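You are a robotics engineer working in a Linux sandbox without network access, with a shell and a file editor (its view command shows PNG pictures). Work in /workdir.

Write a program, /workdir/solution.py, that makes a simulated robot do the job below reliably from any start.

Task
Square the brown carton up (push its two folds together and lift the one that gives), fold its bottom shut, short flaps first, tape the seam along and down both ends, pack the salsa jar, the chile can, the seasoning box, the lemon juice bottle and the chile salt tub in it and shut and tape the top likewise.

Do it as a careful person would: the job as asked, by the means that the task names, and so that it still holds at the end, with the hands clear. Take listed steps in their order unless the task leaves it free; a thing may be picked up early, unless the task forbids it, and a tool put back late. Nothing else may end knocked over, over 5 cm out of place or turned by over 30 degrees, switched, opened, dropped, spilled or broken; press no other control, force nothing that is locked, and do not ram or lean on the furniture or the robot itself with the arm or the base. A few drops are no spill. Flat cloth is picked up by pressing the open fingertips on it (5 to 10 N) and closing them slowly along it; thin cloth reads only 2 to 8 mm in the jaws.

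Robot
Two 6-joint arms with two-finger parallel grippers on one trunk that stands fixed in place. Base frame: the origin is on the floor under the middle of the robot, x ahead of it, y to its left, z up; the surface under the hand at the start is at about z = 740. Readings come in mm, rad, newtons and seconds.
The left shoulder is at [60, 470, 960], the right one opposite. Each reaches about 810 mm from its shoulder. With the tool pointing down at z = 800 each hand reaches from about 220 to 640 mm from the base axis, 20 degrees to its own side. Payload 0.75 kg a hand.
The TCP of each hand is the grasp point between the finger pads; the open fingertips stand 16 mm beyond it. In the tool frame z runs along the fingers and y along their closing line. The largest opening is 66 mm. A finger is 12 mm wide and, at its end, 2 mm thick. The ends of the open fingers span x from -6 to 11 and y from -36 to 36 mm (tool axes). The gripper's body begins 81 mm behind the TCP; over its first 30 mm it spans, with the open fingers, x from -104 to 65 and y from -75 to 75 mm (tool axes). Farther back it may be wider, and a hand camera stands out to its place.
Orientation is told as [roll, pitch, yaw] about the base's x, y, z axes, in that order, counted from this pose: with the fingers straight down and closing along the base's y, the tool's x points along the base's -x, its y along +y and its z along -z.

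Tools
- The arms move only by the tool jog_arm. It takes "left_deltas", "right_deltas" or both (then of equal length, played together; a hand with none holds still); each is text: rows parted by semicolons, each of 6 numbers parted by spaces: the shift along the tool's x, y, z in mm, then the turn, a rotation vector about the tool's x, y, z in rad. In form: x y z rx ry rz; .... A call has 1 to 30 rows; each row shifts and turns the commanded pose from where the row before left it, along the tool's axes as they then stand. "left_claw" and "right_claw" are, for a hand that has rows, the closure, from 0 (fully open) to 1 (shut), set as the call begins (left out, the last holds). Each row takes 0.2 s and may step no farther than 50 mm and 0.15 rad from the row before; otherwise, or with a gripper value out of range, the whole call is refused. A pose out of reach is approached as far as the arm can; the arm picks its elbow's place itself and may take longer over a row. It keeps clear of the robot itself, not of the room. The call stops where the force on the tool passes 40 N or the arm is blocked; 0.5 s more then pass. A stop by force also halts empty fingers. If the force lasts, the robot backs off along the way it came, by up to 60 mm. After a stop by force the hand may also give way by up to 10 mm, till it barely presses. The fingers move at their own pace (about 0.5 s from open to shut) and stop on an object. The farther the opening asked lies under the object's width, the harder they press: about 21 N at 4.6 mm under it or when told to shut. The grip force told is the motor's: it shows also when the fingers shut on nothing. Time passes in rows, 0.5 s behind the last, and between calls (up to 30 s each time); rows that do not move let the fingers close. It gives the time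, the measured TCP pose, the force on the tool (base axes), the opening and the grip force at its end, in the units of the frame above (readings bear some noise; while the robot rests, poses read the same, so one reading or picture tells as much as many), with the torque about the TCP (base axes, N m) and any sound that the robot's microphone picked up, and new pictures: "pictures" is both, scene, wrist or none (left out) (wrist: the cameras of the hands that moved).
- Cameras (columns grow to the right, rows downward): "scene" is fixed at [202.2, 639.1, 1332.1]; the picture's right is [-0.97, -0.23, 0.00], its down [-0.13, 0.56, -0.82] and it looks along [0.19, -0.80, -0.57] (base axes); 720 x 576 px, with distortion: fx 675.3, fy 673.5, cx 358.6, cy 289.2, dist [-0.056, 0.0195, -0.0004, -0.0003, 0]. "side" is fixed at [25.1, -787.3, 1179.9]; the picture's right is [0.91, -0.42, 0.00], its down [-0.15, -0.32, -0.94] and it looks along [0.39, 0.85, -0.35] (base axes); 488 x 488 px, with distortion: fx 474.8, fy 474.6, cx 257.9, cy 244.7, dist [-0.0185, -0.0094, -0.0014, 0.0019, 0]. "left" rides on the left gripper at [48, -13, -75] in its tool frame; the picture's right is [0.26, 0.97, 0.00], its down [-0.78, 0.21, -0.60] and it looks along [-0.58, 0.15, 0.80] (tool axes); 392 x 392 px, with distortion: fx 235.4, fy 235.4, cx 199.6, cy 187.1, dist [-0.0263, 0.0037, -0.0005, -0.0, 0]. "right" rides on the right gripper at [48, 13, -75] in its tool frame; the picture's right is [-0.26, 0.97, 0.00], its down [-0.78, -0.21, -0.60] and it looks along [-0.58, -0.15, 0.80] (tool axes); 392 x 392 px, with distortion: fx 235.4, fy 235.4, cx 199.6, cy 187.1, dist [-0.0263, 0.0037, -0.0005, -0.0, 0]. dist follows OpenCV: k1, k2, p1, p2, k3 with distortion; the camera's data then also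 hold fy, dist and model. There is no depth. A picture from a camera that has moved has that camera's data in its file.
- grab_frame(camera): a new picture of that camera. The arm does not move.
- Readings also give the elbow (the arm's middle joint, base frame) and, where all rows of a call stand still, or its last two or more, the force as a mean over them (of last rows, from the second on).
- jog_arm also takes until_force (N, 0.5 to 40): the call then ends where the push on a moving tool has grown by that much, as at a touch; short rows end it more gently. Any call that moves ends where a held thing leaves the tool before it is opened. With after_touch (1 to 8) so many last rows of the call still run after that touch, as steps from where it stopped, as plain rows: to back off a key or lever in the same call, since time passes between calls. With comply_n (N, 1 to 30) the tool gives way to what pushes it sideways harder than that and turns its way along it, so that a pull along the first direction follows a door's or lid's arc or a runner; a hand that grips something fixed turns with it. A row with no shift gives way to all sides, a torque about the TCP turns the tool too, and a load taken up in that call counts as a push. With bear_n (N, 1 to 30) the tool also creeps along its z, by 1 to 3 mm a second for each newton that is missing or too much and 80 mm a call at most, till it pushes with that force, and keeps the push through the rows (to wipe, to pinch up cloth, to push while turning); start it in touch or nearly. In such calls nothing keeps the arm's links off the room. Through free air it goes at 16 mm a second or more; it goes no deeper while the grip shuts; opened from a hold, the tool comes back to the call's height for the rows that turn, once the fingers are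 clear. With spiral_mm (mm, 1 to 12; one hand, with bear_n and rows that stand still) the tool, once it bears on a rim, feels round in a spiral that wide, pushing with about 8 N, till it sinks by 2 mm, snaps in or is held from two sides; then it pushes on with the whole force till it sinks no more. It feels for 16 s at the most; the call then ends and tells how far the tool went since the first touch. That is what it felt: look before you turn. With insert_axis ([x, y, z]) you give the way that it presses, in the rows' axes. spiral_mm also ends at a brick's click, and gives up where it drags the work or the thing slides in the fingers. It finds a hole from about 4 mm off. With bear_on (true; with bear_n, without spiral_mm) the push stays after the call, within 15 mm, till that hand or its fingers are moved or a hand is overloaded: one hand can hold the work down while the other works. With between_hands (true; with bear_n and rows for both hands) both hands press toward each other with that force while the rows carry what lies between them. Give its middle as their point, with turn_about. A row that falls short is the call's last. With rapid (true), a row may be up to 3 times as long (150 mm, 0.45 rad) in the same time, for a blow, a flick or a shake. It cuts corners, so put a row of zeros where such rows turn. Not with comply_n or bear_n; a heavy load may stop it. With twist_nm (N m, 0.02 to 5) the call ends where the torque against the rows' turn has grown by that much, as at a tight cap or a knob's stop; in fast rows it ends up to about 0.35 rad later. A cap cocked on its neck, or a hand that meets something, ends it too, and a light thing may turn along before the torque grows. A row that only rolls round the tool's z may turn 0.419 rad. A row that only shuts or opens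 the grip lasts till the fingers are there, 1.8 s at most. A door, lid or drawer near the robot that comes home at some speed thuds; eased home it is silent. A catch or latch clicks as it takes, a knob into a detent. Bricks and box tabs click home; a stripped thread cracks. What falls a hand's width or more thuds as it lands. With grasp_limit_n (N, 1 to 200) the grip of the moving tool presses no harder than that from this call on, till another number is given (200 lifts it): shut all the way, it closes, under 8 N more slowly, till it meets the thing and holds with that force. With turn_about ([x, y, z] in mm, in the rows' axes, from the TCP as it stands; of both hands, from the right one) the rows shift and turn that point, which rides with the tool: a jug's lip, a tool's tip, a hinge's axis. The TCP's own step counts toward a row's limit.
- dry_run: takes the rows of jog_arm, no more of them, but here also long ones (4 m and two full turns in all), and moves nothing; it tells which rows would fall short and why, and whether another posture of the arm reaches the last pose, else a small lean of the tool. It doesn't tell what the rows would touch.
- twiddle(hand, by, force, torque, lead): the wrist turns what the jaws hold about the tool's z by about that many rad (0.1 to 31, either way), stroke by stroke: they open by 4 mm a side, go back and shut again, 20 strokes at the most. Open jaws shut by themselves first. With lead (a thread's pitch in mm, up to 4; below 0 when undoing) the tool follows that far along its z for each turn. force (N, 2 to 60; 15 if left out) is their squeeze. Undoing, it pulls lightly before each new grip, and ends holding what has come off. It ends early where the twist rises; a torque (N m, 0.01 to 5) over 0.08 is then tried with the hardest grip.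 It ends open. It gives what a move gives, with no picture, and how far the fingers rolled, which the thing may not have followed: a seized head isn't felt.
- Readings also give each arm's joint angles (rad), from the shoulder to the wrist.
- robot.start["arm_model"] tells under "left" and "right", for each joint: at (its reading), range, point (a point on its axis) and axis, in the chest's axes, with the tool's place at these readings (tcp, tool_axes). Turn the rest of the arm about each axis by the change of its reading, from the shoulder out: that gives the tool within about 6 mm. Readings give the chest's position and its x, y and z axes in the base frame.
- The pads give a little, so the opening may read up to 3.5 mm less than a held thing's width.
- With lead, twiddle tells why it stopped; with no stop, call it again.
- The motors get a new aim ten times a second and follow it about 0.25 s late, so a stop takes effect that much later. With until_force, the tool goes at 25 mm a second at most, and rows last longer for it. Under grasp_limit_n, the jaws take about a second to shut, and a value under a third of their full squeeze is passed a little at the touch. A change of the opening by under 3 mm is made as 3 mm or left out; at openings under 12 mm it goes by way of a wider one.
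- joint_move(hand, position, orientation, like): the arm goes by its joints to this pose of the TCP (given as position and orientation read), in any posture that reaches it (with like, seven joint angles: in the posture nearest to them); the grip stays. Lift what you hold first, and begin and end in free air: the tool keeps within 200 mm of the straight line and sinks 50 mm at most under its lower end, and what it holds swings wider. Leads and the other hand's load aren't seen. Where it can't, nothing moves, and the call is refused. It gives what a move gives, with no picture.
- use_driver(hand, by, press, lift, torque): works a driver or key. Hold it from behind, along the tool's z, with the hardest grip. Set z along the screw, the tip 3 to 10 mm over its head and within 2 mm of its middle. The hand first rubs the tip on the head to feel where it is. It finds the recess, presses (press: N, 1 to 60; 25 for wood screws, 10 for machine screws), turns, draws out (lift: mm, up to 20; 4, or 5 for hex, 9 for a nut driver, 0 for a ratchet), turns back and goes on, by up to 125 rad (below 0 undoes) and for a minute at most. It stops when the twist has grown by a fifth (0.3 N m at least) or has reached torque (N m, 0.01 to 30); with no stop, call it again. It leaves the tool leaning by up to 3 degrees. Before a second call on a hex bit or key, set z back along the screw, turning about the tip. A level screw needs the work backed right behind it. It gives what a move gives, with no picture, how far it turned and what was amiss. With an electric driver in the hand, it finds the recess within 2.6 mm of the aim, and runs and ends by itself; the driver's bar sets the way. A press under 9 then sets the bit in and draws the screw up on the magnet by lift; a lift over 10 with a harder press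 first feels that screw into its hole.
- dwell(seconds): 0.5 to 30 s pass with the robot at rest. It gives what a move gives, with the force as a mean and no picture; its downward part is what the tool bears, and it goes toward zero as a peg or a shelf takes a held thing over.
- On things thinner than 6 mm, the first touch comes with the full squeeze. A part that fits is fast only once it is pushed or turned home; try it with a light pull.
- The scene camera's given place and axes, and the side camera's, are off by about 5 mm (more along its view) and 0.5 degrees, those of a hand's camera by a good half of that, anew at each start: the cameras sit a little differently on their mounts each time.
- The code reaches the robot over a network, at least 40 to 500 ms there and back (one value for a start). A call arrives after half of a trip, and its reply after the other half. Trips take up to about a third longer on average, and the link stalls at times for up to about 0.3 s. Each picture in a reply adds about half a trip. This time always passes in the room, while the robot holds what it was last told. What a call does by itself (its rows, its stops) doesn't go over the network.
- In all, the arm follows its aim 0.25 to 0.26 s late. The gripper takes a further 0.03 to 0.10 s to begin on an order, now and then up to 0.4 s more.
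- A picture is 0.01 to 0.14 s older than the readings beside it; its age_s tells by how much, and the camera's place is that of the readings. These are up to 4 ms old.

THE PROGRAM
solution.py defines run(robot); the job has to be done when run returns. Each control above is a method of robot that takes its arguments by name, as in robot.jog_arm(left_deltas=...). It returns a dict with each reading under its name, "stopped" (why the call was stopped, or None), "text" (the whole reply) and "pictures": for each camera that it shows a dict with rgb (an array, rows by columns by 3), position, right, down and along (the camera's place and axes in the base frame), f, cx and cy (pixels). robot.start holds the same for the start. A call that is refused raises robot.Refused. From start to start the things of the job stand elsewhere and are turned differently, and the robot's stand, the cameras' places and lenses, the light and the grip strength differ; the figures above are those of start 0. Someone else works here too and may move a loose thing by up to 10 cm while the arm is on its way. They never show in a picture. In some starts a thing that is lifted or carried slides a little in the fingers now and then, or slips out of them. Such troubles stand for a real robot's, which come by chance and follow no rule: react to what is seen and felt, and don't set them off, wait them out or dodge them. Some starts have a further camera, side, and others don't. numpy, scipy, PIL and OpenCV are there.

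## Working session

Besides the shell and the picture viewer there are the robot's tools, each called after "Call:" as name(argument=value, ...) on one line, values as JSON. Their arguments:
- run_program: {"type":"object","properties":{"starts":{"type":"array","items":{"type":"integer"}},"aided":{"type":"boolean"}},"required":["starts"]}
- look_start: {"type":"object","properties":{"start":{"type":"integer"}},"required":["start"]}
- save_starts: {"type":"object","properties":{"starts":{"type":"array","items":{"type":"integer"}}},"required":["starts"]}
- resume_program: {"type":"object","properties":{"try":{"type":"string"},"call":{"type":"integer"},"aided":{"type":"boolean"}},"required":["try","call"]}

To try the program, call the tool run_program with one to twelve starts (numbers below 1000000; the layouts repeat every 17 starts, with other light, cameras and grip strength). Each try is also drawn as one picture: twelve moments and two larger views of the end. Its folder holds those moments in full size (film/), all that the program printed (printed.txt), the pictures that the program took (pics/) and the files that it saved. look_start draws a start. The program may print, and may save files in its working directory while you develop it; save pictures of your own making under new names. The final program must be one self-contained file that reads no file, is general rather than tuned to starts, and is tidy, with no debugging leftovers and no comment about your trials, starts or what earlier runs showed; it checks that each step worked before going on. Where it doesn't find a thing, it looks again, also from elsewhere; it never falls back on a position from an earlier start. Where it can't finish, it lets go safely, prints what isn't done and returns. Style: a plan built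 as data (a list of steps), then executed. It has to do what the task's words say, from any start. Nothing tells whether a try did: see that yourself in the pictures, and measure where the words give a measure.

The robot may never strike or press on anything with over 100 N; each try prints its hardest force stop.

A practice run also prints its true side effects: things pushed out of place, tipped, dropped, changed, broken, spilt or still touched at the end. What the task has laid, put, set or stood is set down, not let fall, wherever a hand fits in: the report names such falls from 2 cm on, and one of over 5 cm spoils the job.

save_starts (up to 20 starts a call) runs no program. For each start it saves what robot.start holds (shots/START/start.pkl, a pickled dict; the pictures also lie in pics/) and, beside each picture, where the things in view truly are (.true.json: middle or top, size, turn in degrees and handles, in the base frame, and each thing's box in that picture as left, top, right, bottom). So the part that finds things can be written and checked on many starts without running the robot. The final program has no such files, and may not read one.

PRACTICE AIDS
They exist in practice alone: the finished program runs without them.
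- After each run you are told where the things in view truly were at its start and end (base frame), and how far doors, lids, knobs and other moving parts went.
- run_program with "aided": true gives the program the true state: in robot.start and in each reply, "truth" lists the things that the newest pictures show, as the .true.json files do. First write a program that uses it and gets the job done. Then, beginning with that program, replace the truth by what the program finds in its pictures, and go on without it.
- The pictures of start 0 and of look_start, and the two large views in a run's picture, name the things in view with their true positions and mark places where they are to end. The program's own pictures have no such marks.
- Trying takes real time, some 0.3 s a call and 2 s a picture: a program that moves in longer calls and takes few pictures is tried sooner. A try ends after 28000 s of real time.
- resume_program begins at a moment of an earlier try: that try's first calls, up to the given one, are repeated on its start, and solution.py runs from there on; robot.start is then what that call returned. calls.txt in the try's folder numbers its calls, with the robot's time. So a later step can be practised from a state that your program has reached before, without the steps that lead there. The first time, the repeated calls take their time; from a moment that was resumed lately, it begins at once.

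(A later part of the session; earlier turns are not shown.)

```bash
cd /workdir && cat src/d_carton.py src/h_job.py src/k_fold.py
```

```text
CARD = 3.7
LONG, SHORT = 210.0, 140.0
WALLS = ('front', 'right', 'back', 'left')
FLAPS = [f'{wall} {end}' for end in ('bottom', 'top') for wall in WALLS]
LEDGE_PLATE = (LEDGE.middle[None], LEDGE.frame[None], LEDGE.half[None])


class Carton:
    """The carton as twelve plates.

    Its own axes: x along the front wall to the right, y toward the top flaps, z from the front wall to the back.
    Its origin is the middle of the tube. Angles are in degrees: 'walls' is 90 when squared, a flap 90 when shut.
    """

    def __init__(self, middle, frame, angles):
        self.middle, self.frame, self.angles = np.array(middle, float), frame, {**dict.fromkeys(FLAPS, 0.0), **angles}

    def changed(self, changes):
        """The carton with 'x', 'y', 'z', 'roll', 'pitch', 'yaw' (base axes) or its angles changed by so much."""
        angles = {name: angle + changes.get(name, 0.0) for name, angle in self.angles.items()}
        x, _, z = self.frame.T
        shear = (mix(x, z, angles['walls']) - mix(x, z, self.angles['walls'])) * SHORT / 2
        shift, swing = ([changes.get(name, 0.0) for name in names] for names in ('xyz', ('roll', 'pitch', 'yaw')))
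        return Carton(self.middle + shift + shear, turn(rad(swing)) @ self.frame, angles)

    def set(self, angles):
        return self.changed({name: angle - self.angles[name] for name, angle in angles.items()})

    def blocks(self):
        return [Block(middle, half, frame) for middle, frame, half in zip(*self.plates())]

    def plates(self):
        """Middles, axes (along the hinge, away from it, outward) and half sizes of walls and flaps."""
        x, y, z = self.frame.T
        slant = mix(x, z, self.angles['walls'])
        middles, frames, halves = [], [], []
        for along, length, offset in ((x, LONG, -slant * SHORT / 2), (slant, SHORT, x * LONG / 2),
                                      (-x, LONG, slant * SHORT / 2), (-slant, SHORT, -x * LONG / 2)):
            out = -cross(along, y)
            middles.append(self.middle + offset + out * CARD / 2)
            frames.append(np.column_stack([along, y, out]))
            halves.append((length / 2, 53.0 if length == LONG else 49.0, CARD / 2))
        for k, name in enumerate(FLAPS):
            along, _, out = frames[k % 4].T
            way = y if k >= 4 else -y
            angle = self.angles[name]
            away = mix(way, -out, angle)
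            middles.append(middles[k % 4] + way * halves[k % 4][1] + away * 35.5)
            frames.append(np.column_stack([along, away, mix(out, way, angle)]))
            halves.append((halves[k % 4][0] - 3.0, 35.0, CARD / 2))
        return np.array(middles), np.array(frames), np.array(halves)


def flat_carton(middle, yaw):
    along = heading(yaw)
    height = TABLE_Z + CARD + SHORT / 2 * np.sin(rad(2.0))
    return Carton(level(middle) + height * UP, axes(UP, x=along), {'walls': 2.0})


def hidden(points, eye, plates, shrink=0.4):
    """Which points lie behind a plate, seen from the eye."""
    middles, frames, halves = plates
    start = np.einsum('pij,pni->pnj', frames, points[None] - middles[:, None])
    ray = np.einsum('pij,pi->pj', frames, eye - middles)[:, None] - start
    ray[np.abs(ray) < 1e-9] = 1e-9
    half = (halves - shrink)[:, None]
    a, b = (-half - start) / ray, (half - start) / ray
    enter, leave = np.minimum(a, b).max(-1), np.maximum(a, b).min(-1)
    return ((enter < leave) & (leave > 0) & (enter < 1)).any(0)


class Outline:
    """Points on the edges of the carton that one picture shows."""

    def __init__(self, picture, pose, plates, spacing=9.0, whole=False):
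        middles, frames, halves = plates
        index, local, along, inward, hinge = [], [], [], [], []
        for k, half in enumerate(halves):
            eye = (pose[0] - middles[k]) @ frames[k]
            face = np.sign(eye[2])
            for axis, sign in itertools.product((0, 1), (-1, 1)):
                joined = k < 4 or (axis == 1 and sign < 0)
                if k < 4 and axis == 1:
                    continue
                count = max(3, int(2 * half[1 - axis] / spacing))
                points = np.zeros((count, 3))
                points[:, axis] = sign * half[axis]
                points[:, 1 - axis] = np.linspace(-1, 1, count) * (half[1 - axis] - 4)
                rim_shows = sign * eye[axis] > half[axis]
                points[:, 2] = half[2] * (-face if rim_shows and not joined else face)
                index += [k] * count
                local.append(points)
                along += [np.eye(3)[1 - axis]] * count
                inward += [-sign * np.eye(3)[axis]] * count
                hinge += [joined] * count
        self.index, self.local, self.hinge = np.array(index), np.vstack(local), np.array(hinge)
        points = self.points(plates)
        pixels, depth = picture.project(points, pose)
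        tangent, inner = (picture.project(points + np.einsum('nij,nj->ni', frames[self.index], np.array(way)), pose)[0]
                          - pixels for way in (along, inward))
        length = np.linalg.norm(tangent, axis=1)
        keep = picture.shows(pixels, depth) & ~hidden(points, pose[0], LEDGE_PLATE, -4.0)
        keep = whole | keep & (length > 0.25 * picture.focal[0] / np.maximum(depth, 1))
        keep[keep] = ~hidden(points[keep], pose[0], plates)
        self.along = np.einsum('nij,nj->ni', frames[self.index], np.array(along))[keep]
        self.index, self.local, self.hinge = self.index[keep], self.local[keep], self.hinge[keep]
        self.pixels, self.tangent = pixels[keep], tangent[keep] / length[keep, None]
        self.normal = self.tangent[:, ::-1] * [1, -1]
        self.normal *= np.where((self.normal * inner[keep]).sum(1) > 0, -1, 1)[:, None]
        self.picture = picture

    def points(self, plates):
        return plates[0][self.index] + np.einsum('nij,nj->ni', plates[1][self.index], self.local)

    def response(self, reach):
        """How much the picture looks like an edge of card at each whole pixel across each point (0 to 1)."""
        picture = self.picture
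        steps = np.arange(-reach - 3, reach + 4)
        grid = self.pixels[:, None] + steps[None, :, None] * self.normal[:, None]
        tones = sum(picture.sample(picture.tones, grid + shift * self.tangent[:, None]) for shift in (-3, -1, 1, 3)) / 4
        jump = (tones[:, 4:-2] - tones[:, 2:-4]) * [1.0, 2.5, 1.0]
        edge = np.linalg.norm(jump, axis=-1)
        light = tones[..., 0]
        crease = np.maximum(np.minimum(light[:, :-6], light[:, 6:]) - light[:, 3:-3], 0)
        strength = np.where(self.hinge[:, None], np.maximum(edge, 2.5 * crease), edge)
        card = (tones[:, :-6, 1] + tones[:, :-6, 2] > 0.15) | (tones[:, :-6, 0] > 5.3)
        seen = picture.shows(grid[:, 3:-3], np.full(strength.shape, 100.0))
        return strength ** 2 / (strength ** 2 + 0.07 ** 2) * card * seen, strength

    def match(self, sigma):
        """Where the edges are found (pixels along the normals) and how sure that is."""
        reach = int(np.ceil(2.5 * sigma)) + 1
        score, strength = self.response(reach)
        offsets = np.arange(-reach, reach + 1)
        peak = np.zeros(score.shape, bool)
        peak[:, 1:-1] = (strength[:, 1:-1] >= strength[:, :-2]) & (strength[:, 1:-1] > strength[:, 2:])
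        score = score * peak
        best = np.clip((score * np.exp(-0.5 * (offsets / (1.5 * sigma)) ** 2)).argmax(1), 1, 2 * reach - 1)
        rows = np.arange(len(best))
        a, b, c = (strength[rows, best + k] for k in (-1, 0, 1))
        return offsets[best] + np.clip(0.5 * (a - c) / np.minimum(a - 2 * b + c, -1e-6), -0.5, 0.5), score[rows, best]
class Job:
    """What is known of the things on the table, and the rig that works on them."""

    def __init__(self, robot):
        self.rig = Rig(robot)
        self.arms = self.rig.arms
        self.carton, self.gun, self.groceries = None, tape_gun(), {thing.name: thing for thing in groceries()}
        self.pictures, self.site = [], None

    def views(self, pictures):
        return [(picture, self.rig.calibration.camera(picture)) for picture in pictures]

    def look(self, station):
        """Pictures by the hands of a station."""
        self.rig.travel(station, claw={hand: 66 for hand in station})
        return [self.rig.picture(hand) for hand in station]

    def rest(self, *hands):
        self.rig.travel({hand: rest_pose(hand) for hand in hands or HANDS})

    def note(self, thing):
        self.rig.things[thing.name] = thing.blocks()

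    def believe(self, carton):
        self.carton = carton
        self.rig.things['carton'] = carton.blocks()

    def viewpoint(self, hand, at, distance=290.0, azimuths=(60, 90, 120), elevations=(55, 68)):
        """A pose near the present one from which a hand's camera sees a point; azimuths count toward its side."""
        rig, found = self.rig, []
        for azimuth, elevation, side in itertools.product(azimuths, elevations, range(0, 360, 45)):
            pose = view_pose(hand, at + distance * mix(heading(-SIDE[hand] * azimuth), UP, elevation), at, heading(side))
            if rig.posture(hand, pose, 0.15) is not None:
                found.append((rig.effort(hand, pose), pose))
        for _, pose in sorted(found, key=lambda one: one[0]):
            if rig.workable(hand, [pose], but=()) > 30:
                return pose
        raise Trouble(f'the {hand} hand cannot get a view')

    def locate(self, pictures, angles, reach, tilt=False):
        """The fit of the carton to pictures; `angles` gives the range of each angle that is not known."""
        views, carton = self.views(pictures), self.carton
        if reach > 40:
            carton = search(views, carton, reach, 32, 8.0)[0]
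        spread = {'x': 10, 'y': 10, 'yaw': 4, **({'z': 5, 'roll': 4, 'pitch': 4} if tilt else {})}
        for attempt in range(2):
            if attempt == 0 and reach:
                carton = search(views, carton, min(reach, 24), 10, 4.0)[0]
            for name, (low, high) in angles.items():
                carton = scan(views, carton, name, np.arange(low, high + 1, 3.0 if name == 'walls' else 4.0))
            fit = Fit(self.rig.calibration, pictures, carton, {**spread, **dict.fromkeys(angles, 6)}).refine()
            carton = fit.carton
            if not angles:
                break
        return fit

    def observe(self, angles=None, hands=HANDS, reach=24, tilt=False, **where):
        """Look at the carton with the hands' cameras and bring what is believed of it up to date."""
        angles, pictures = angles or {}, []
        for distance, reach in ((290, reach), (350, 130)):
            pictures += self.look({hand: self.viewpoint(hand, self.carton.middle, distance, **where) for hand in hands})
            pictures += [self.rig.picture(camera) for camera in self.rig.fixed_cameras if reach > 40]
            fit = self.locate(pictures, angles, reach, tilt)
            if fit.score() > 0.42 and fit.counts.sum() > 60:
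                self.believe(fit.carton)
                return fit
        raise Trouble('the carton is not where it should be')

    def seek(self, thing, near=None, floor=TABLE_Z):
        """Look for a thing again, from ever more places."""
        taken = [block for other in [self.gun, *self.groceries.values()] if other is not thing and other.foot is not None
                 for block in other.blocks()]
        spots = [(430, 200), (430, -150), (560, 200), (560, -150), (280, 280), (300, -330)]
        pictures = [self.rig.picture(camera) for camera in self.rig.fixed_cameras]
        for at in ([] if near is None else [near] * 2) + [np.array([*spot, TABLE_Z]) for spot in spots]:
            hand = 'left' if at[1] > -20 else 'right'
            azimuths = (90, 130, 170) if len(pictures) % 2 else (50, 90, 130)
            pictures += self.look({hand: self.viewpoint(hand, at, 300, azimuths)})
            if any(thing.find(self.views(pictures), z, taken=taken) for z in {floor, TABLE_Z}):
                self.note(thing)
                return
            if hand == 'right':
                self.rest(hand)
        raise Trouble(f'the {thing.name} was not found')


def mirrored(hand, place, at, side):
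    """A view that is given for the left hand, for either hand."""
    flip = np.array([1, -SIDE[hand], 1])
    return view_pose(hand, place * flip, np.array([*at, TABLE_Z]) * flip, heading(side) * flip)


def balance_colours(job):
    """Take each camera's colour cast from how it shows the flat carton."""
    points = job.carton.middle + Block((0, 0, 0), (150, 100, 5)).skin(20) @ job.carton.frame.T
    for camera, cast in job.rig.casts.items():
        tones = [np.empty((0, 3))]
        for picture, pose in job.views(picture for picture in job.pictures if picture.camera == camera):
            pixels, depth = picture.project(points, pose)
            tones.append(picture.sample(picture.tones, pixels[None])[0][picture.shows(pixels, depth)])
        if len(np.vstack(tones)) > 60:
            cast[:] = np.clip(np.median(np.vstack(tones), axis=0)[1:] - [0.24, 0.38], -0.08, 0.08)


def find_flat_carton(job, pictures):
    """The best fit of the flat carton to pictures whose cameras may be some degrees off."""
    guesses = [search([view], flat_carton((350, -60), -90), (130, 200), 48, 8.0) for view in job.views(pictures)]
    guesses.sort(key=lambda guess: -sum(score for other, score in guesses + [guess] if norm(other.middle - guess[0].middle) < 45))
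    fits = []
    for guess, _ in guesses[:3]:
        fits.append(Fit(job.rig.calibration, job.pictures, guess, {'x': 25, 'y': 25, 'yaw': 5}).from_afar())
        if fits[-1].score() > 0.5:
            break
    return max(fits, key=Fit.score)


def survey(job):
    """Look over the table, find the flat carton, and learn from its edges what the readings are off by."""
    rig = job.rig
    rig.things['unknown'] = [Block((450, 0, TABLE_Z), (300, 500, 90)), Block((700, 0, 900), (90, 500, 200))]
    for hand in HANDS:
        rig.anchor(hand)
    job.pictures = job.look({hand: mirrored(hand, (330, 300, 1040), (540, 170), 0) for hand in HANDS})
    over = job.look({hand: mirrored(hand, (250, 170, 1090), (420, 40), 0) for hand in HANDS})
    over += job.look({hand: mirrored(hand, (230, 360, 1070), (370, at), 0) for hand, at in (('left', 200), ('right', 290))})
    fixed = [rig.picture(camera) for camera in rig.fixed_cameras]
    job.pictures += over + fixed
    fit = find_flat_carton(job, over[:2] + fixed)
    require(fit.score() > 0.35, 'the flat carton was not found')
    middle = fit.carton.middle
    for hand in HANDS[::-1]:
        flip = np.array([1, -SIDE[hand], 1])
        for place, side in (((30, 90, 170), 45), ((-90, 90, 170), 0), ((-90, 100, 160), 135), ((30, 90, 160), 225), ((-90, 260, 240), 270)):
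            pose = view_pose(hand, middle + place * flip, middle, heading(side) * flip)
            if (rig.workable(hand, [pose], but=(), room=0.12) or 0) > 20:
                job.pictures += job.look({hand: pose})
    fit = Fit(rig.calibration, job.pictures, fit.carton, {'x': 25, 'y': 25, 'yaw': 5}).from_afar()
    require(fit.score() > 0.45, 'the edges of the flat carton do not fit')
    fit.keep()
    job.believe(fit.carton)
    balance_colours(job)


def find_things(job):
    """Find the tape gun and the groceries."""
    views, taken = job.views(job.pictures), []
    for thing in [job.gun, *job.groceries.values()]:
        if not thing.find(views[:8] if thing is job.gun else views, taken=taken):
            job.seek(thing)
        job.note(thing)
        taken += thing.blocks()
    behind = max(thing.foot[0] for thing in job.groceries.values())
    job.rig.things['unknown'] = [Block((behind + 150, 0, 960), (70, 500, 130)), Block((behind + 130, 0, 800), (70, 500, 60))]
    roll = job.gun.blocks()[1].middle
    job.site = np.array([302.0, np.clip(roll[1] + 410, 95, 140), TABLE_Z])
    job.pictures = []
BENCH = np.array([305.0, -40.0, 0.0])


def standing(carton):
    """The middle of a standing carton, and the ways along its seam to the right and across it to the far side."""
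    along = unit(level(carton.frame[:, 0]))
    along = along * -np.sign(along[1])
    return carton.middle, along, cross(UP, along)


def upper_flap(carton, toward):
    """The name of the flap at the upper end of the wall that faces some way."""
    wall = WALLS[int(np.argmax(carton.plates()[1][:4, :, 2] @ toward))]
    return f"{wall} {'top' if carton.frame[2, 1] > 0 else 'bottom'}"


def upper_flaps(carton, way):
    return [upper_flap(carton, side * way) for side in (-1, 1)]


def stand_up(job):
    """Take the lying carton by its upper bottom flap and stand it on its top flaps."""
    rig, arm = job.rig, job.arms['right']
    for attempt in range(3):
        _, along, far = front_wall(job.carton)
        pinch, walls = job.carton.plates()[0][2] - 93 * far, job.carton.angles['walls']
        goal = Carton(BENCH + (TABLE_Z + 123.5) * UP, axes(AHEAD, x=heading(-90)), job.carton.angles)
        end = goal.plates()[0][2] + 93 * UP

        def frame(pitch, along):
            far = cross(UP, along)
            return axes(mix(mix(far, -UP, pitch), -along, 25), y=-mix(UP, far, pitch))

        first, last = frame(25, along), frame(90, heading(-90))
        lifted, top = pinch + 90 * far + 90 * UP, level(end) + 1025 * UP
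        rig.travel({'left': rest_pose('left'), 'right': backed(tip_at(pinch, first), 62)}, claw={'right': 66}, within=3)
        rig.go({'right': tip_at(pinch, first)}, step=15)
        rig.claw({'right': 0}, rows=2)
        if arm.gap > 1.0:
            rig.go({'right': tip_at(lifted, first)}, {'right': tip_at(level(lifted + top) / 2 + 1025 * UP, frame(55, heading(-90)))},
                   {'right': tip_at(top, last)}, {'right': tip_at(end + 14 * UP, last)}, step=16, swing=0.08)
            rig.go({'right': tip_at(end - 2 * UP, last)}, step=5)
            job.believe(goal)
        rig.claw({'right': 50})
        rig.go({'right': backed(arm.target, 65)}, step=20)
        job.observe({'walls': (walls - 15, walls + 15)})
        if job.carton.frame[2, 1] < -0.9:
            return
    raise Trouble('the carton could not be stood up')


def tucking(carton, inward, height, lean, gap=66.0):
    """Both hands' inner fingertips, so far inside the short walls and so high over the short flaps' hinges."""
    middle, along, far = standing(carton)
    station = {}
    for hand, side in SIDE.items():
        frame = leaning(-side * along, lean, -far)
        point = middle + side * (105 - inward) * along + (49 + height) * UP
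        station[hand] = tip_at(point, frame, np.sign(frame[:, 1] @ along) * -side * (gap / 2 + 1))
    return station


def fold_short_flaps(job):
    """Push the short flaps into the empty carton and crease them against their walls, so that they stay shut."""
    rig = job.rig
    for attempt in range(3):
        carton = job.carton
        flaps = upper_flaps(carton, standing(carton)[1])
        way = [(-25, 60, 35), (5, 56, 35), (25, 50, 32), (42, 33, 28), (48, 5, 25), (46, -15, 25), (42, -30, 25)]
        rig.travel(tucking(carton, -25, 105, 35), claw=dict.fromkeys(HANDS, 66), within=4)
        rig.go(*[tucking(carton, *point) for point in way], step=10)
        for gap in (54, 42, 29):
            rig.go(tucking(carton, 42 - 0.9 * (66 - gap), -30 - 0.2 * (66 - gap), 25, gap), step=6, claw=dict.fromkeys(HANDS, gap))
        rig.go(tucking(carton, 42, -30, 25), step=8, claw=dict.fromkeys(HANDS, 66))
        rig.go(tucking(carton, 46, 5, 25), tucking(carton, 46, 100, 25), step=14)
        job.believe(carton.changed({'walls': 89 - carton.angles['walls'], **dict(zip('xy', (carton.angles['walls'] - 89) * -1.2 * carton.frame[:2, 0]))})
                    .set(dict.fromkeys(flaps, 94.0)))
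        job.observe({'walls': (75, 100), **dict.fromkeys(flaps, (20, 120))})
        if min(job.carton.angles[flap] for flap in flaps) > 78:
            return
    raise Trouble('the short flaps do not stay down')


def on_long_flap(carton, hand, angle, radius, off=0.0):
    """A point on the long flap that a hand works on (the right one has the far flap), and the way along that flap."""
    middle, _, far = standing(carton)
    out = SIDE[hand] * far
    away = mix(UP, -out, angle)
    return middle + 53 * UP + 71.5 * out + radius * away + off * mix(out, UP, angle), away


def pinching(carton, hand, angle, back=0.0):
    """A hand's grip on the corner of its long flap."""
    (point, away), side = on_long_flap(carton, hand, angle, 54), SIDE[hand] * standing(carton)[1]
    return backed(tip_at(point + 74 * side, axes(mix(-away, -side, 55), x=SIDE[hand] * away)), back)


def long_flaps(carton):
    return dict(zip(HANDS, upper_flaps(carton, standing(carton)[2])))


def start_long_flaps(job):
    """Roll the long flaps inward by their corners, so that they keep a slant."""
    rig = job.rig
    for attempt in range(3):
        carton, flaps = job.carton, long_flaps(job.carton)
        begin = {hand: min(carton.angles[flaps[hand]], 35) for hand in HANDS}

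        def grips(angle, share=1.0, back=0.0):
            return {hand: pinching(carton, hand, begin[hand] + (angle - begin[hand]) * share, back) for hand in HANDS}

        rig.travel(grips(0, 0, 65), claw=dict.fromkeys(HANDS, 50), within=3)
        rig.go(grips(0, 0), step=16)
        rig.claw(dict.fromkeys(HANDS, 0), rows=2)
        rig.go(grips(54, 0.35), grips(54, 0.7), grips(54), grips(54), grips(30), step=8, swing=0.08)
        rig.claw(dict.fromkeys(HANDS, 30))
        rig.go(grips(27, 1, 70), step=16)
        job.believe(carton.set(dict.fromkeys(flaps.values(), 25.0)))
        job.observe(dict.fromkeys(flaps.values(), (-12, 60)))
        if min(job.carton.angles[flap] for flap in flaps.values()) > 16:
            return
    raise Trouble('the long flaps could not be started')


def creasing(carton, hand, angle, off=7.0):
    """A hand's shut fingertips on the outside of its long flap."""
    _, along, far = standing(carton)
    point = on_long_flap(carton, hand, angle, 55, off)[0] + 8 * SIDE[hand] * along
    return tip_at(point, leaning(-SIDE[hand] * along, 41, -far))


def fold_long_flaps(job):
    """Press both long flaps down at once, so that they stay half shut."""
    rig = job.rig
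    for attempt in range(3):
        carton, flaps, far = job.carton, long_flaps(job.carton), standing(job.carton)[2]
        begin = {hand: carton.angles[flaps[hand]] for hand in HANDS}
        rig.travel({hand: raised(creasing(carton, hand, begin[hand], 20), 40.0) for hand in HANDS}, claw=dict.fromkeys(HANDS, 0), within=2.5)
        rig.go(*[{hand: creasing(carton, hand, begin[hand], off) for hand in HANDS} for off in (20, 7)], step=12)
        for angle in (42, 60, 76, 91):
            rig.go({hand: creasing(carton, hand, max(angle, begin[hand])) for hand in HANDS}, step=5,
                   push={hand: -9.0 * mix(SIDE[hand] * far, UP, angle) for hand in HANDS})
        rig.shift({hand: 75 * UP + 35 * SIDE[hand] * far for hand in HANDS}, step=14)
        job.believe(carton.set(dict.fromkeys(flaps.values(), 50.0)))
        job.observe(dict.fromkeys(flaps.values(), (0, 85)))
        if min(job.carton.angles[flap] for flap in flaps.values()) > 40:
            return
    raise Trouble('the long flaps do not stay folded')


def holding(carton, at, height, across=0.0):
    """The left hand's open fingertips on either side of the seam."""
    middle, along, far = standing(carton)
    return tip_at(middle + at * along + across * far + (56 + height) * UP, leaning(along, 35, along))


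def hold_shut(job):
    """Press both long flaps down with the left hand, which stays there."""
    rig, carton = job.rig, job.carton
    rig.travel({'left': holding(carton, -72, 75)}, claw={'left': 66}, within=2.5)
    rig.go({'left': holding(carton, -72, 30)}, step=12)
    rig.go({'left': holding(carton, -72, 4)}, step=6, push={'left': -16.0 * UP})
    job.believe(carton.set(dict.fromkeys(long_flaps(carton).values(), 90.0)))
```

```bash
cd /workdir && cat src/l_tape.py src/z_plan.py dev/harness.py solution.py dev/try.py dev/fk.py
```

```text
GUN_GRIP, GUN_ROLLER = np.array([-93.8, -16.9, 29.0]), np.array([141.5, -50.5, 29.0])
GUN_ROLL, GUN_SEAT = (36.0, 8.5), np.array([3.0, 3.0, 15.0, 0.0, 0.0, 0.0])
GUN_IN_LINE = np.array([[0.0, 0.0, -1.0], [0.0, 1.0, 0.0], [1.0, 0.0, 0.0]])


def gun_grasp(gun):
    frame = about(2, rad(gun.yaw))
    return gun.foot + frame @ GUN_GRIP - UP, axes(-UP, x=-frame[:, 0])


def gun_hold(pivot, rock, slip, twist=0.0, x=0.0, y=0.0):
    """The gun's origin and axes in the tool's, when it has swung, rocked and slid so far from lying along the fingers."""
    frame = about(1, rad(pivot)) @ about(0, rad(rock)) @ about(2, rad(twist)) @ GUN_IN_LINE
    return np.array([x, y, 8.0]) - frame @ (GUN_GRIP + [8 - slip, 0, 0]), frame


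def carry_gun(job, values):
    job.gun.seat, job.gun.hold = np.array(values, float), gun_hold(*values)
    job.arms['right'].carry([solid.moved(*job.gun.hold) for solid in job.gun.solids])


def measure_gun(job, pictures):
    """See from its red and orange parts how the gun sits in the fingers."""
    place, frame = job.arms['right'].pose
    parts = [('red', Block((-65, -17, 29), (40, 9, 14)).corners()), ('orange', lathe((54, 5), (54, 53), at=GUN_ROLL)),
             ('orange', np.vstack([lathe((12, 5), (12, 53), at=GUN_ROLLER[:2]), [(108, -10, 5), (108, -10, 53)]])),
             ('red', lathe((38, 54), at=GUN_ROLL))]
    views = []
    for picture, pose in job.views(pictures):
        shares = {colour: picture.share(colour) for colour in ('red', 'orange')}
        other = (1 - np.maximum(*shares.values())) * (picture.blind == 0)
        facing = (pose[0] - place) @ frame @ job.gun.hold[1][:, 2] > 60
        views.append((picture, pose, parts[:3 + int(facing)], {colour: row_sums(share - other) for colour, share in shares.items()}))

    def misfit(values):
        origin, axes_in_tool = gun_hold(*values)
        total = 25 * np.sum(((values - GUN_SEAT) / [12, 6, 14, 2, 4, 3]) ** 2)
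        for picture, pose, shown, sums in views:
            for colour, points in shown:
                pixels = picture.project(place + (origin + points @ axes_in_tool.T) @ frame.T, pose)[0]
                total -= sum_within(sums[colour], pixels)
        return total

    best = job.gun.seat
    for size in (6.0, 2.0):
        found = minimize(misfit, best, method='Nelder-Mead', options={
            'initial_simplex': best + np.vstack([np.zeros(6), size * np.eye(6)]), 'xatol': 0.1, 'fatol': 2, 'maxfev': 400})
        best = found.x
    carry_gun(job, best)
    return -found.fun / len(views)


def sight_gun(job, angles=None):
    """Hold the gun over the carton and look at both."""
    rig = job.rig
    rig.travel(rolling(job, 95, 85), pace=0.8)
    at = job.carton.middle + 135 * UP + 70 * standing(job.carton)[1]
    pictures = [job.look({'left': job.viewpoint('left', at, 300, azimuths, (35, 48))})[0] for azimuths in ((105, 120), (48, 60))]
    require(measure_gun(job, pictures) > 2500, 'the tape gun is not in the hand')
    return pictures


def take_gun(job):
    """Take the lying gun by its handle, raise it about its nose, and let it swing down in line with the fingers."""
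    rig, gun = job.rig, job.gun
    pick(job, gun, lambda: ('right', gun_grasp(gun)))
    (place, frame), ahead = job.arms['right'].target, heading(gun.yaw)
    job.arms['right'].carry([])
    rig.go(*[{'right': (place + 246 * (ahead + mix(-ahead, UP, angle)) - angle / 2 * ahead, frame)} for angle in (15, 30, 45, 62)], step=15)
    rig.shift({'right': 85 * UP - 10 * ahead}, step=15)
    rig.claw({'right': 0}, rows=6, grasp_limit_n=13)
    rig.claw({'right': 0}, rows=3, grasp_limit_n=200)
    require(job.arms['right'].gap > 12, 'the tape gun is not in the hand')
    carry_gun(job, GUN_SEAT)


def rolling(job, at, height, pitch=50.0, across=0.0):
    """The tool's pose that has the gun's roller so far along the seam and so high over it, the handle leading."""
    middle, along, far = standing(job.carton)
    origin, axes_in_tool = job.gun.hold
    frame = axes(far, x=mix(-UP, -along, pitch)) @ axes_in_tool.T
    roller = middle + at * along + across * far + (55 + height) * UP
    return {'right': (roller - frame @ (origin + axes_in_tool @ GUN_ROLLER), frame)}


def bracing(carton, height):
    """The left hand's shut fingertips on the far flap, out of the gun's way."""
    middle, along, far = standing(carton)
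    return tip_at(middle - 65 * along + 56 * far + (58 + height) * UP, axes(-UP + along - far, x=-far))
PLAN = [
    ('find the carton', survey),
    ('find the tape gun and the groceries', find_things),
    ('make room on the table', clear_table),
    ('slide the flat carton into place', straighten),
    ('lift the right fold', start_fold),
    ('push the folds together', push_folds),
    ('square the carton up', square_up),
    ('stand the carton bottom up', stand_up),
    ('fold the short bottom flaps', fold_short_flaps),
    ('start the long bottom flaps', start_long_flaps),
    ('fold the long bottom flaps', fold_long_flaps),
    ('hold the bottom shut', hold_shut),
]
"""dev runner: runs PLAN steps, saves the job after each step for resumes, logs truth"""
import sys,types,pickle,glob,time,resource,traceback,os
import numpy as np
resource.setrlimit(resource.RLIMIT_CPU,(900,900))
B=types.ModuleType('built'); sys.modules['built']=B
for _f in sorted(glob.glob('/workdir/src/*.py')): exec(compile(open(_f).read(),_f,'exec'),B.__dict__)
globals().update({k:v for k,v in B.__dict__.items() if not k.startswith('__')})
np.set_printoptions(precision=1,suppress=True,linewidth=220)
f0=lambda a:','.join('%.0f'%x for x in np.ravel(a))
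class Proxy:
    def __init__(s,robot): s.robot=robot; s.start=s.last=robot.start; s.Refused=robot.Refused; s.T={}; s.fresh={}; s.log=[]
    def __getattr__(s,n):
        if n.startswith('__'): raise AttributeError(n)
        def call(**k):
            r=getattr(s.robot,n)(**k); s.last=r if 'time_s' in r else s.last
            if n=='grab_frame': s.fresh={t['name']:t for t in r.get('truth') or []}; s.T.update(s.fresh)
            if r.get('stopped'): print('  STOP',r['time_s'],r['stopped'][:150])
            for l in r.get('text','').split('\n'):
                if 'heard' in l or 'short' in l: print('  ',r['time_s'],l[:150])
            s.log.append((n,k,{a:b for a,b in r.items() if a not in('pictures','text')})); return r
        return call
def key(r): return np.r_[r['time_s']/1.5,np.r_[r['left_joint angles'],r['right_joint angles']]/.01]
def save(job,k):
    P=job.rig.robot; job.rig.robot=None
    if type(P.robot).__name__!='Fake':
        pickle.dump((job,k,P.T),open('job_%07.1f.pkl'%P.last['time_s'],'wb')); np.save('job_%07.1f.npy'%P.last['time_s'],key(P.last)); pickle.dump(P.log,open('log.pkl','wb'))
    job.rig.robot=P
B.Picture.__getstate__=lambda s:{k:v for k,v in s.__dict__.items() if k!='tones'}
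def _set(s,d):
    s.__dict__.update(d); l=np.log(cv2.GaussianBlur(s.rgb.astype(np.float32),(0,0),0.8)+10); s.tones=np.dstack([l.mean(-1),l[...,0]-l[...,1],l[...,1]-l[...,2]])
B.Picture.__setstate__=_set
def load(run,t=None):
    fs=sorted(glob.glob(f'/workdir/runs/{run}*/job_*.pkl')); f=fs[-1] if t is None else min(fs,key=lambda f:abs(float(f[-11:-4])-t))
    return pickle.load(open(f,'rb'))
B.Arm.cargo=[]
def begin(robot):
    P=Proxy(robot)
    if 'job' in vars(robot): job,k,P.T=robot.job
    elif robot.start['time_s']==0: return B.Job(P),0
    else:
        d,f=min((np.abs(np.load(f)-key(robot.start)).max(),f) for f in sorted(glob.glob('/workdir/runs/*/job_*.npy'))[::-1]); print('state',f[14:],'%.1f'%d); assert d<2
        job,k,P.T=pickle.load(open(f[:-3]+'pkl','rb'))
    job.rig.robot=P; job.rig.note(robot.start); return job,k
def truth(job,tag='',cam=None):
    P=job.rig.robot
    if cam: P.grab_frame(camera=cam)
    T=P.fresh; c=T.get('brown carton'); o=f"{tag} t={P.last['time_s']:.0f} "
    if c: o+=f"C {f0(c['centre'])} y{c['yaw']:.0f} t{c['tilt']} "
    w=[180-t['now'] if 'back' in n else t['now'] for n,t in T.items() if n.endswith('wall')]
    if w: o+='a=%.0f'%w[0]
    o+=''.join(f" {''.join(x[0] for x in n.split()[2:4]).upper()}={t['now']:.0f}" for n,t in sorted(T.items()) if 'flap' in n and abs(t['now'])>2.5)
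    for h in getattr(job,'watch',()):
        a=job.arms[h]; o+=f" |{h[0]} tip {f0(a.tip())} d{f0(a.target[0]-a.pose[0])} F{f0(a.force)} g{a.gap:.0f}"
    print(o)
def belief(job):
    c=job.carton
    if c is not None: print('   belief C',f0(c.plates()[0][0]),'y%.0f'%bearing(c.frame[:,0]),'up',c.frame[2].round(2),'a=%.0f'%c.angles['walls'],' '.join(f"{''.join(x[0] for x in n.split()).upper()}={a:.0f}" for n,a in sorted(c.angles.items()) if n!='walls' and abs(a)>2.5))
def steps(job,k,last=99):
    P=job.rig.robot
    for i in range(k,min(last+1,len(B.PLAN))):
        name,fn,*a=B.PLAN[i]; c0=time.process_time(); t0=P.last['time_s']
        try: fn(job,*a)
        except Exception: print('FAILED',i,name); print(''.join(l[:150].strip()+' / ' for l in traceback.format_exc().splitlines()[3:] if '^^' not in l and '~~' not in l and 'a_math' not in l).replace('File "/workdir/src/','')); save(job,i); truth(job,'','scene'); belief(job); return False
        P.grab_frame(camera='scene'); save(job,i+1); truth(job,f"== {i} {name} ({P.last['time_s']-t0:.0f}s, cpu {time.process_time()-c0:.0f}) t={P.last['time_s']}"); belief(job)
    return True
def trace(job,hands='lr',cam='scene'):
    "truth after every Rig.go"
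    go=B.Rig.go; job.watch=[h for h in HANDS if h[0] in hands]
    def g(s,*a,**k):
        r=go(s,*a,**k); truth(job,'  L%d'%[f.lineno for f in traceback.extract_stack() if 'f_rig' not in f.filename][-2],cam); return r
    B.Rig.go=g
def gun_truth(job):
    P=job.rig.robot; g=P.fresh.get('red tape gun')
    if not g or not g.get('handles'): return None
    c=np.array(g['centre']); d=np.array(g['handles'][0])-c; p,R=job.arms['right'].pose
    z=-R[:,0]; e=unit(-d); z=unit(z-e*(z@e)); f=np.cross(z,e); a=np.arctan2(16.9,93.8)
    x=e*np.cos(a)-f*np.sin(a); Rg=np.column_stack([x,np.cross(z,x),z]); return c+Rg@[141.5,-50.5,0],Rg
def gun_st(job,tag,cam='scene'):
    P=job.rig.robot; r=P.grab_frame(camera=cam); G=gun_truth(job); a=job.arms['right']; p,R=a.pose; T=P.T
    from PIL import Image; Image.fromarray(r['pictures'][cam]['rgb']).save(tag+'.png')
    Mt=(np.array(T['brown carton']['centre'])+T['brown carton back wall']['centre'])/2; ut=heading(T['brown carton']['yaw']); ut*=-np.sign(ut[1])
    M,u,v=B.standing(job.carton); o,F=job.gun.hold; d=p+R@(o+F@B.GUN_ROLLER)-M
    s=f"{tag} t={P.last['time_s']:.0f} bel {f0([d@u,d@v,d[2]-55])}"
    if G: d=G[0]-Mt; s+=f" true {f0([d@ut,d@cross(UP,ut),d[2]-55])} n{np.degrees(np.arctan2(-G[1][2,1],-G[1][2,0])):.0f}"
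    s+=f" M {f0(Mt)} y{T['brown carton']['yaw']:.0f} "+' '.join(f"{t['now']:.0f}" for n,t in sorted(T.items()) if 'flap' in n and abs(t['now'])>5 and ('front' in n or 'back' in n))
    job.gerr=(G[0]-Mt)-(p+R@(o+F@B.GUN_ROLLER)-M) if G else np.zeros(3)
    print(s,'d',f0(a.target[0]-p),'F',f0(a.force),'g%.1f'%a.gap,[(n,t.get('centre'),t.get('size')) for n,t in P.fresh.items() if 'tape' in n and 'gun' not in n] or '')
import sys; sys.path.insert(0,'/workdir/dev')
from harness import *
def run(robot):
    job,k=begin(robot); rig=job.rig; fake=type(robot).__name__=='Fake'
    if fake: globals()['gun_st']=lambda *a:0; job.gerr=np.zeros(3)
    R=lambda *p:B.rolling(job,*p)
    def go(tag,*P,**k):
        for p in P: rig.go(R(*p),**{'step':5,'swing':.05,**k}); gun_st(job,tag+'%d_%d_%d'%p)
    gun_st(job,'s'); job.gun.hold=(job.gun.hold[0]+job.gerr@job.arms['right'].pose[1],job.gun.hold[1])
    rig.go(R(0,20,45),step=10)
    go('a',(0,4,45),(95,4,50),(128,4,62),(128,-14,68),(108,-14,68),(98,-14,68),(98,-24,68),(130,-14,84),(108,-14,84),(100,-14,84),(100,-24,84),(130,-14,100),(108,-14,100),(100,-14,100),(100,-24,100),(100,-40,100))
    go('c',(112,-40,60),(112,-40,45),(110,-40,36),(110,-38,28))
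    rig.go(R(150,-35,30),R(160,60,40),step=12); gun_st(job,'out'); save(job,12)
"""kinematic dry run of solution.py from a saved job: python3 dev/try.py RUN [TIME]"""
exec(open('/workdir/dev/fk.py').read())
sys.path.insert(0,'/workdir'); os.chdir('/tmp')
run=sys.argv[1]; J=load(run,float(sys.argv[2]) if len(sys.argv)>2 else None); n=int(glob.glob(f'/workdir/runs/{run}*')[0].split('start')[1])
import solution
if hasattr(B,'Job') and hasattr(B.Job,'observe'): B.Job.observe=lambda s,*a,**k:None
solution.run(Fake(n,J))
"""kinematic stand-in for checking reach and routes"""
import sys; sys.path.insert(0,'/workdir/dev')
from harness import *
class Fake:
    fake=1
    class Refused(Exception): pass
    def __init__(s,n,job=None):
        s.start=pickle.load(open(f'/workdir/shots/{n%17}/start.pkl','rb')); s.r=dict(s.start); s.K={h:Linkage(h,s.start) for h in HANDS}
        s.q={h:np.array(s.r[h+'_joint angles'])[Linkage.JOINTS] for h in HANDS}; s.sag=np.array([0,-15,-7,0,0,0])/1e3
        if job:
            s.job=job; s.q={h:a.read for h,a in job[0].arms.items()}
            for h,a in job[0].arms.items(): s.r[h+'_joint angles']=list(np.insert(a.read,2,0)); s.r[h+'_finger_gap']=a.gap; a.told=a.read+s.sag
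            s.start=dict(s.r)
    def jog_arm(s,**k):
        for h in HANDS:
            if h+'_deltas' in k:
                q=s.q[h]+s.sag; P=s.K[h].pose(q); rows=k[h+'_deltas'].split(';'); m=3 if k.get('rapid') else 1
                for row in rows:
                    v=np.array(row.split(),float); assert norm(v[:3])<=50*m and norm(v[3:])<=.15*m; P=shifted(P,v); q=s.K[h].nearest(P,q)
                s.q[h]=q-s.sag; s.r[h+'_joint angles']=list(np.insert(s.q[h],2,0))
                if h+'_claw' in k: s.r[h+'_finger_gap']=66*(1-k[h+'_claw'])
        s.r['time_s']+=.2*len(rows)+.7; return dict(s.r)
    def joint_move(s,**k): return dict(s.r)
    def dwell(s,seconds): s.r['time_s']+=seconds; return dict(s.r)
    def grab_frame(s,camera): s.r['time_s']+=.4; return dict(pictures=s.r['pictures'])
```

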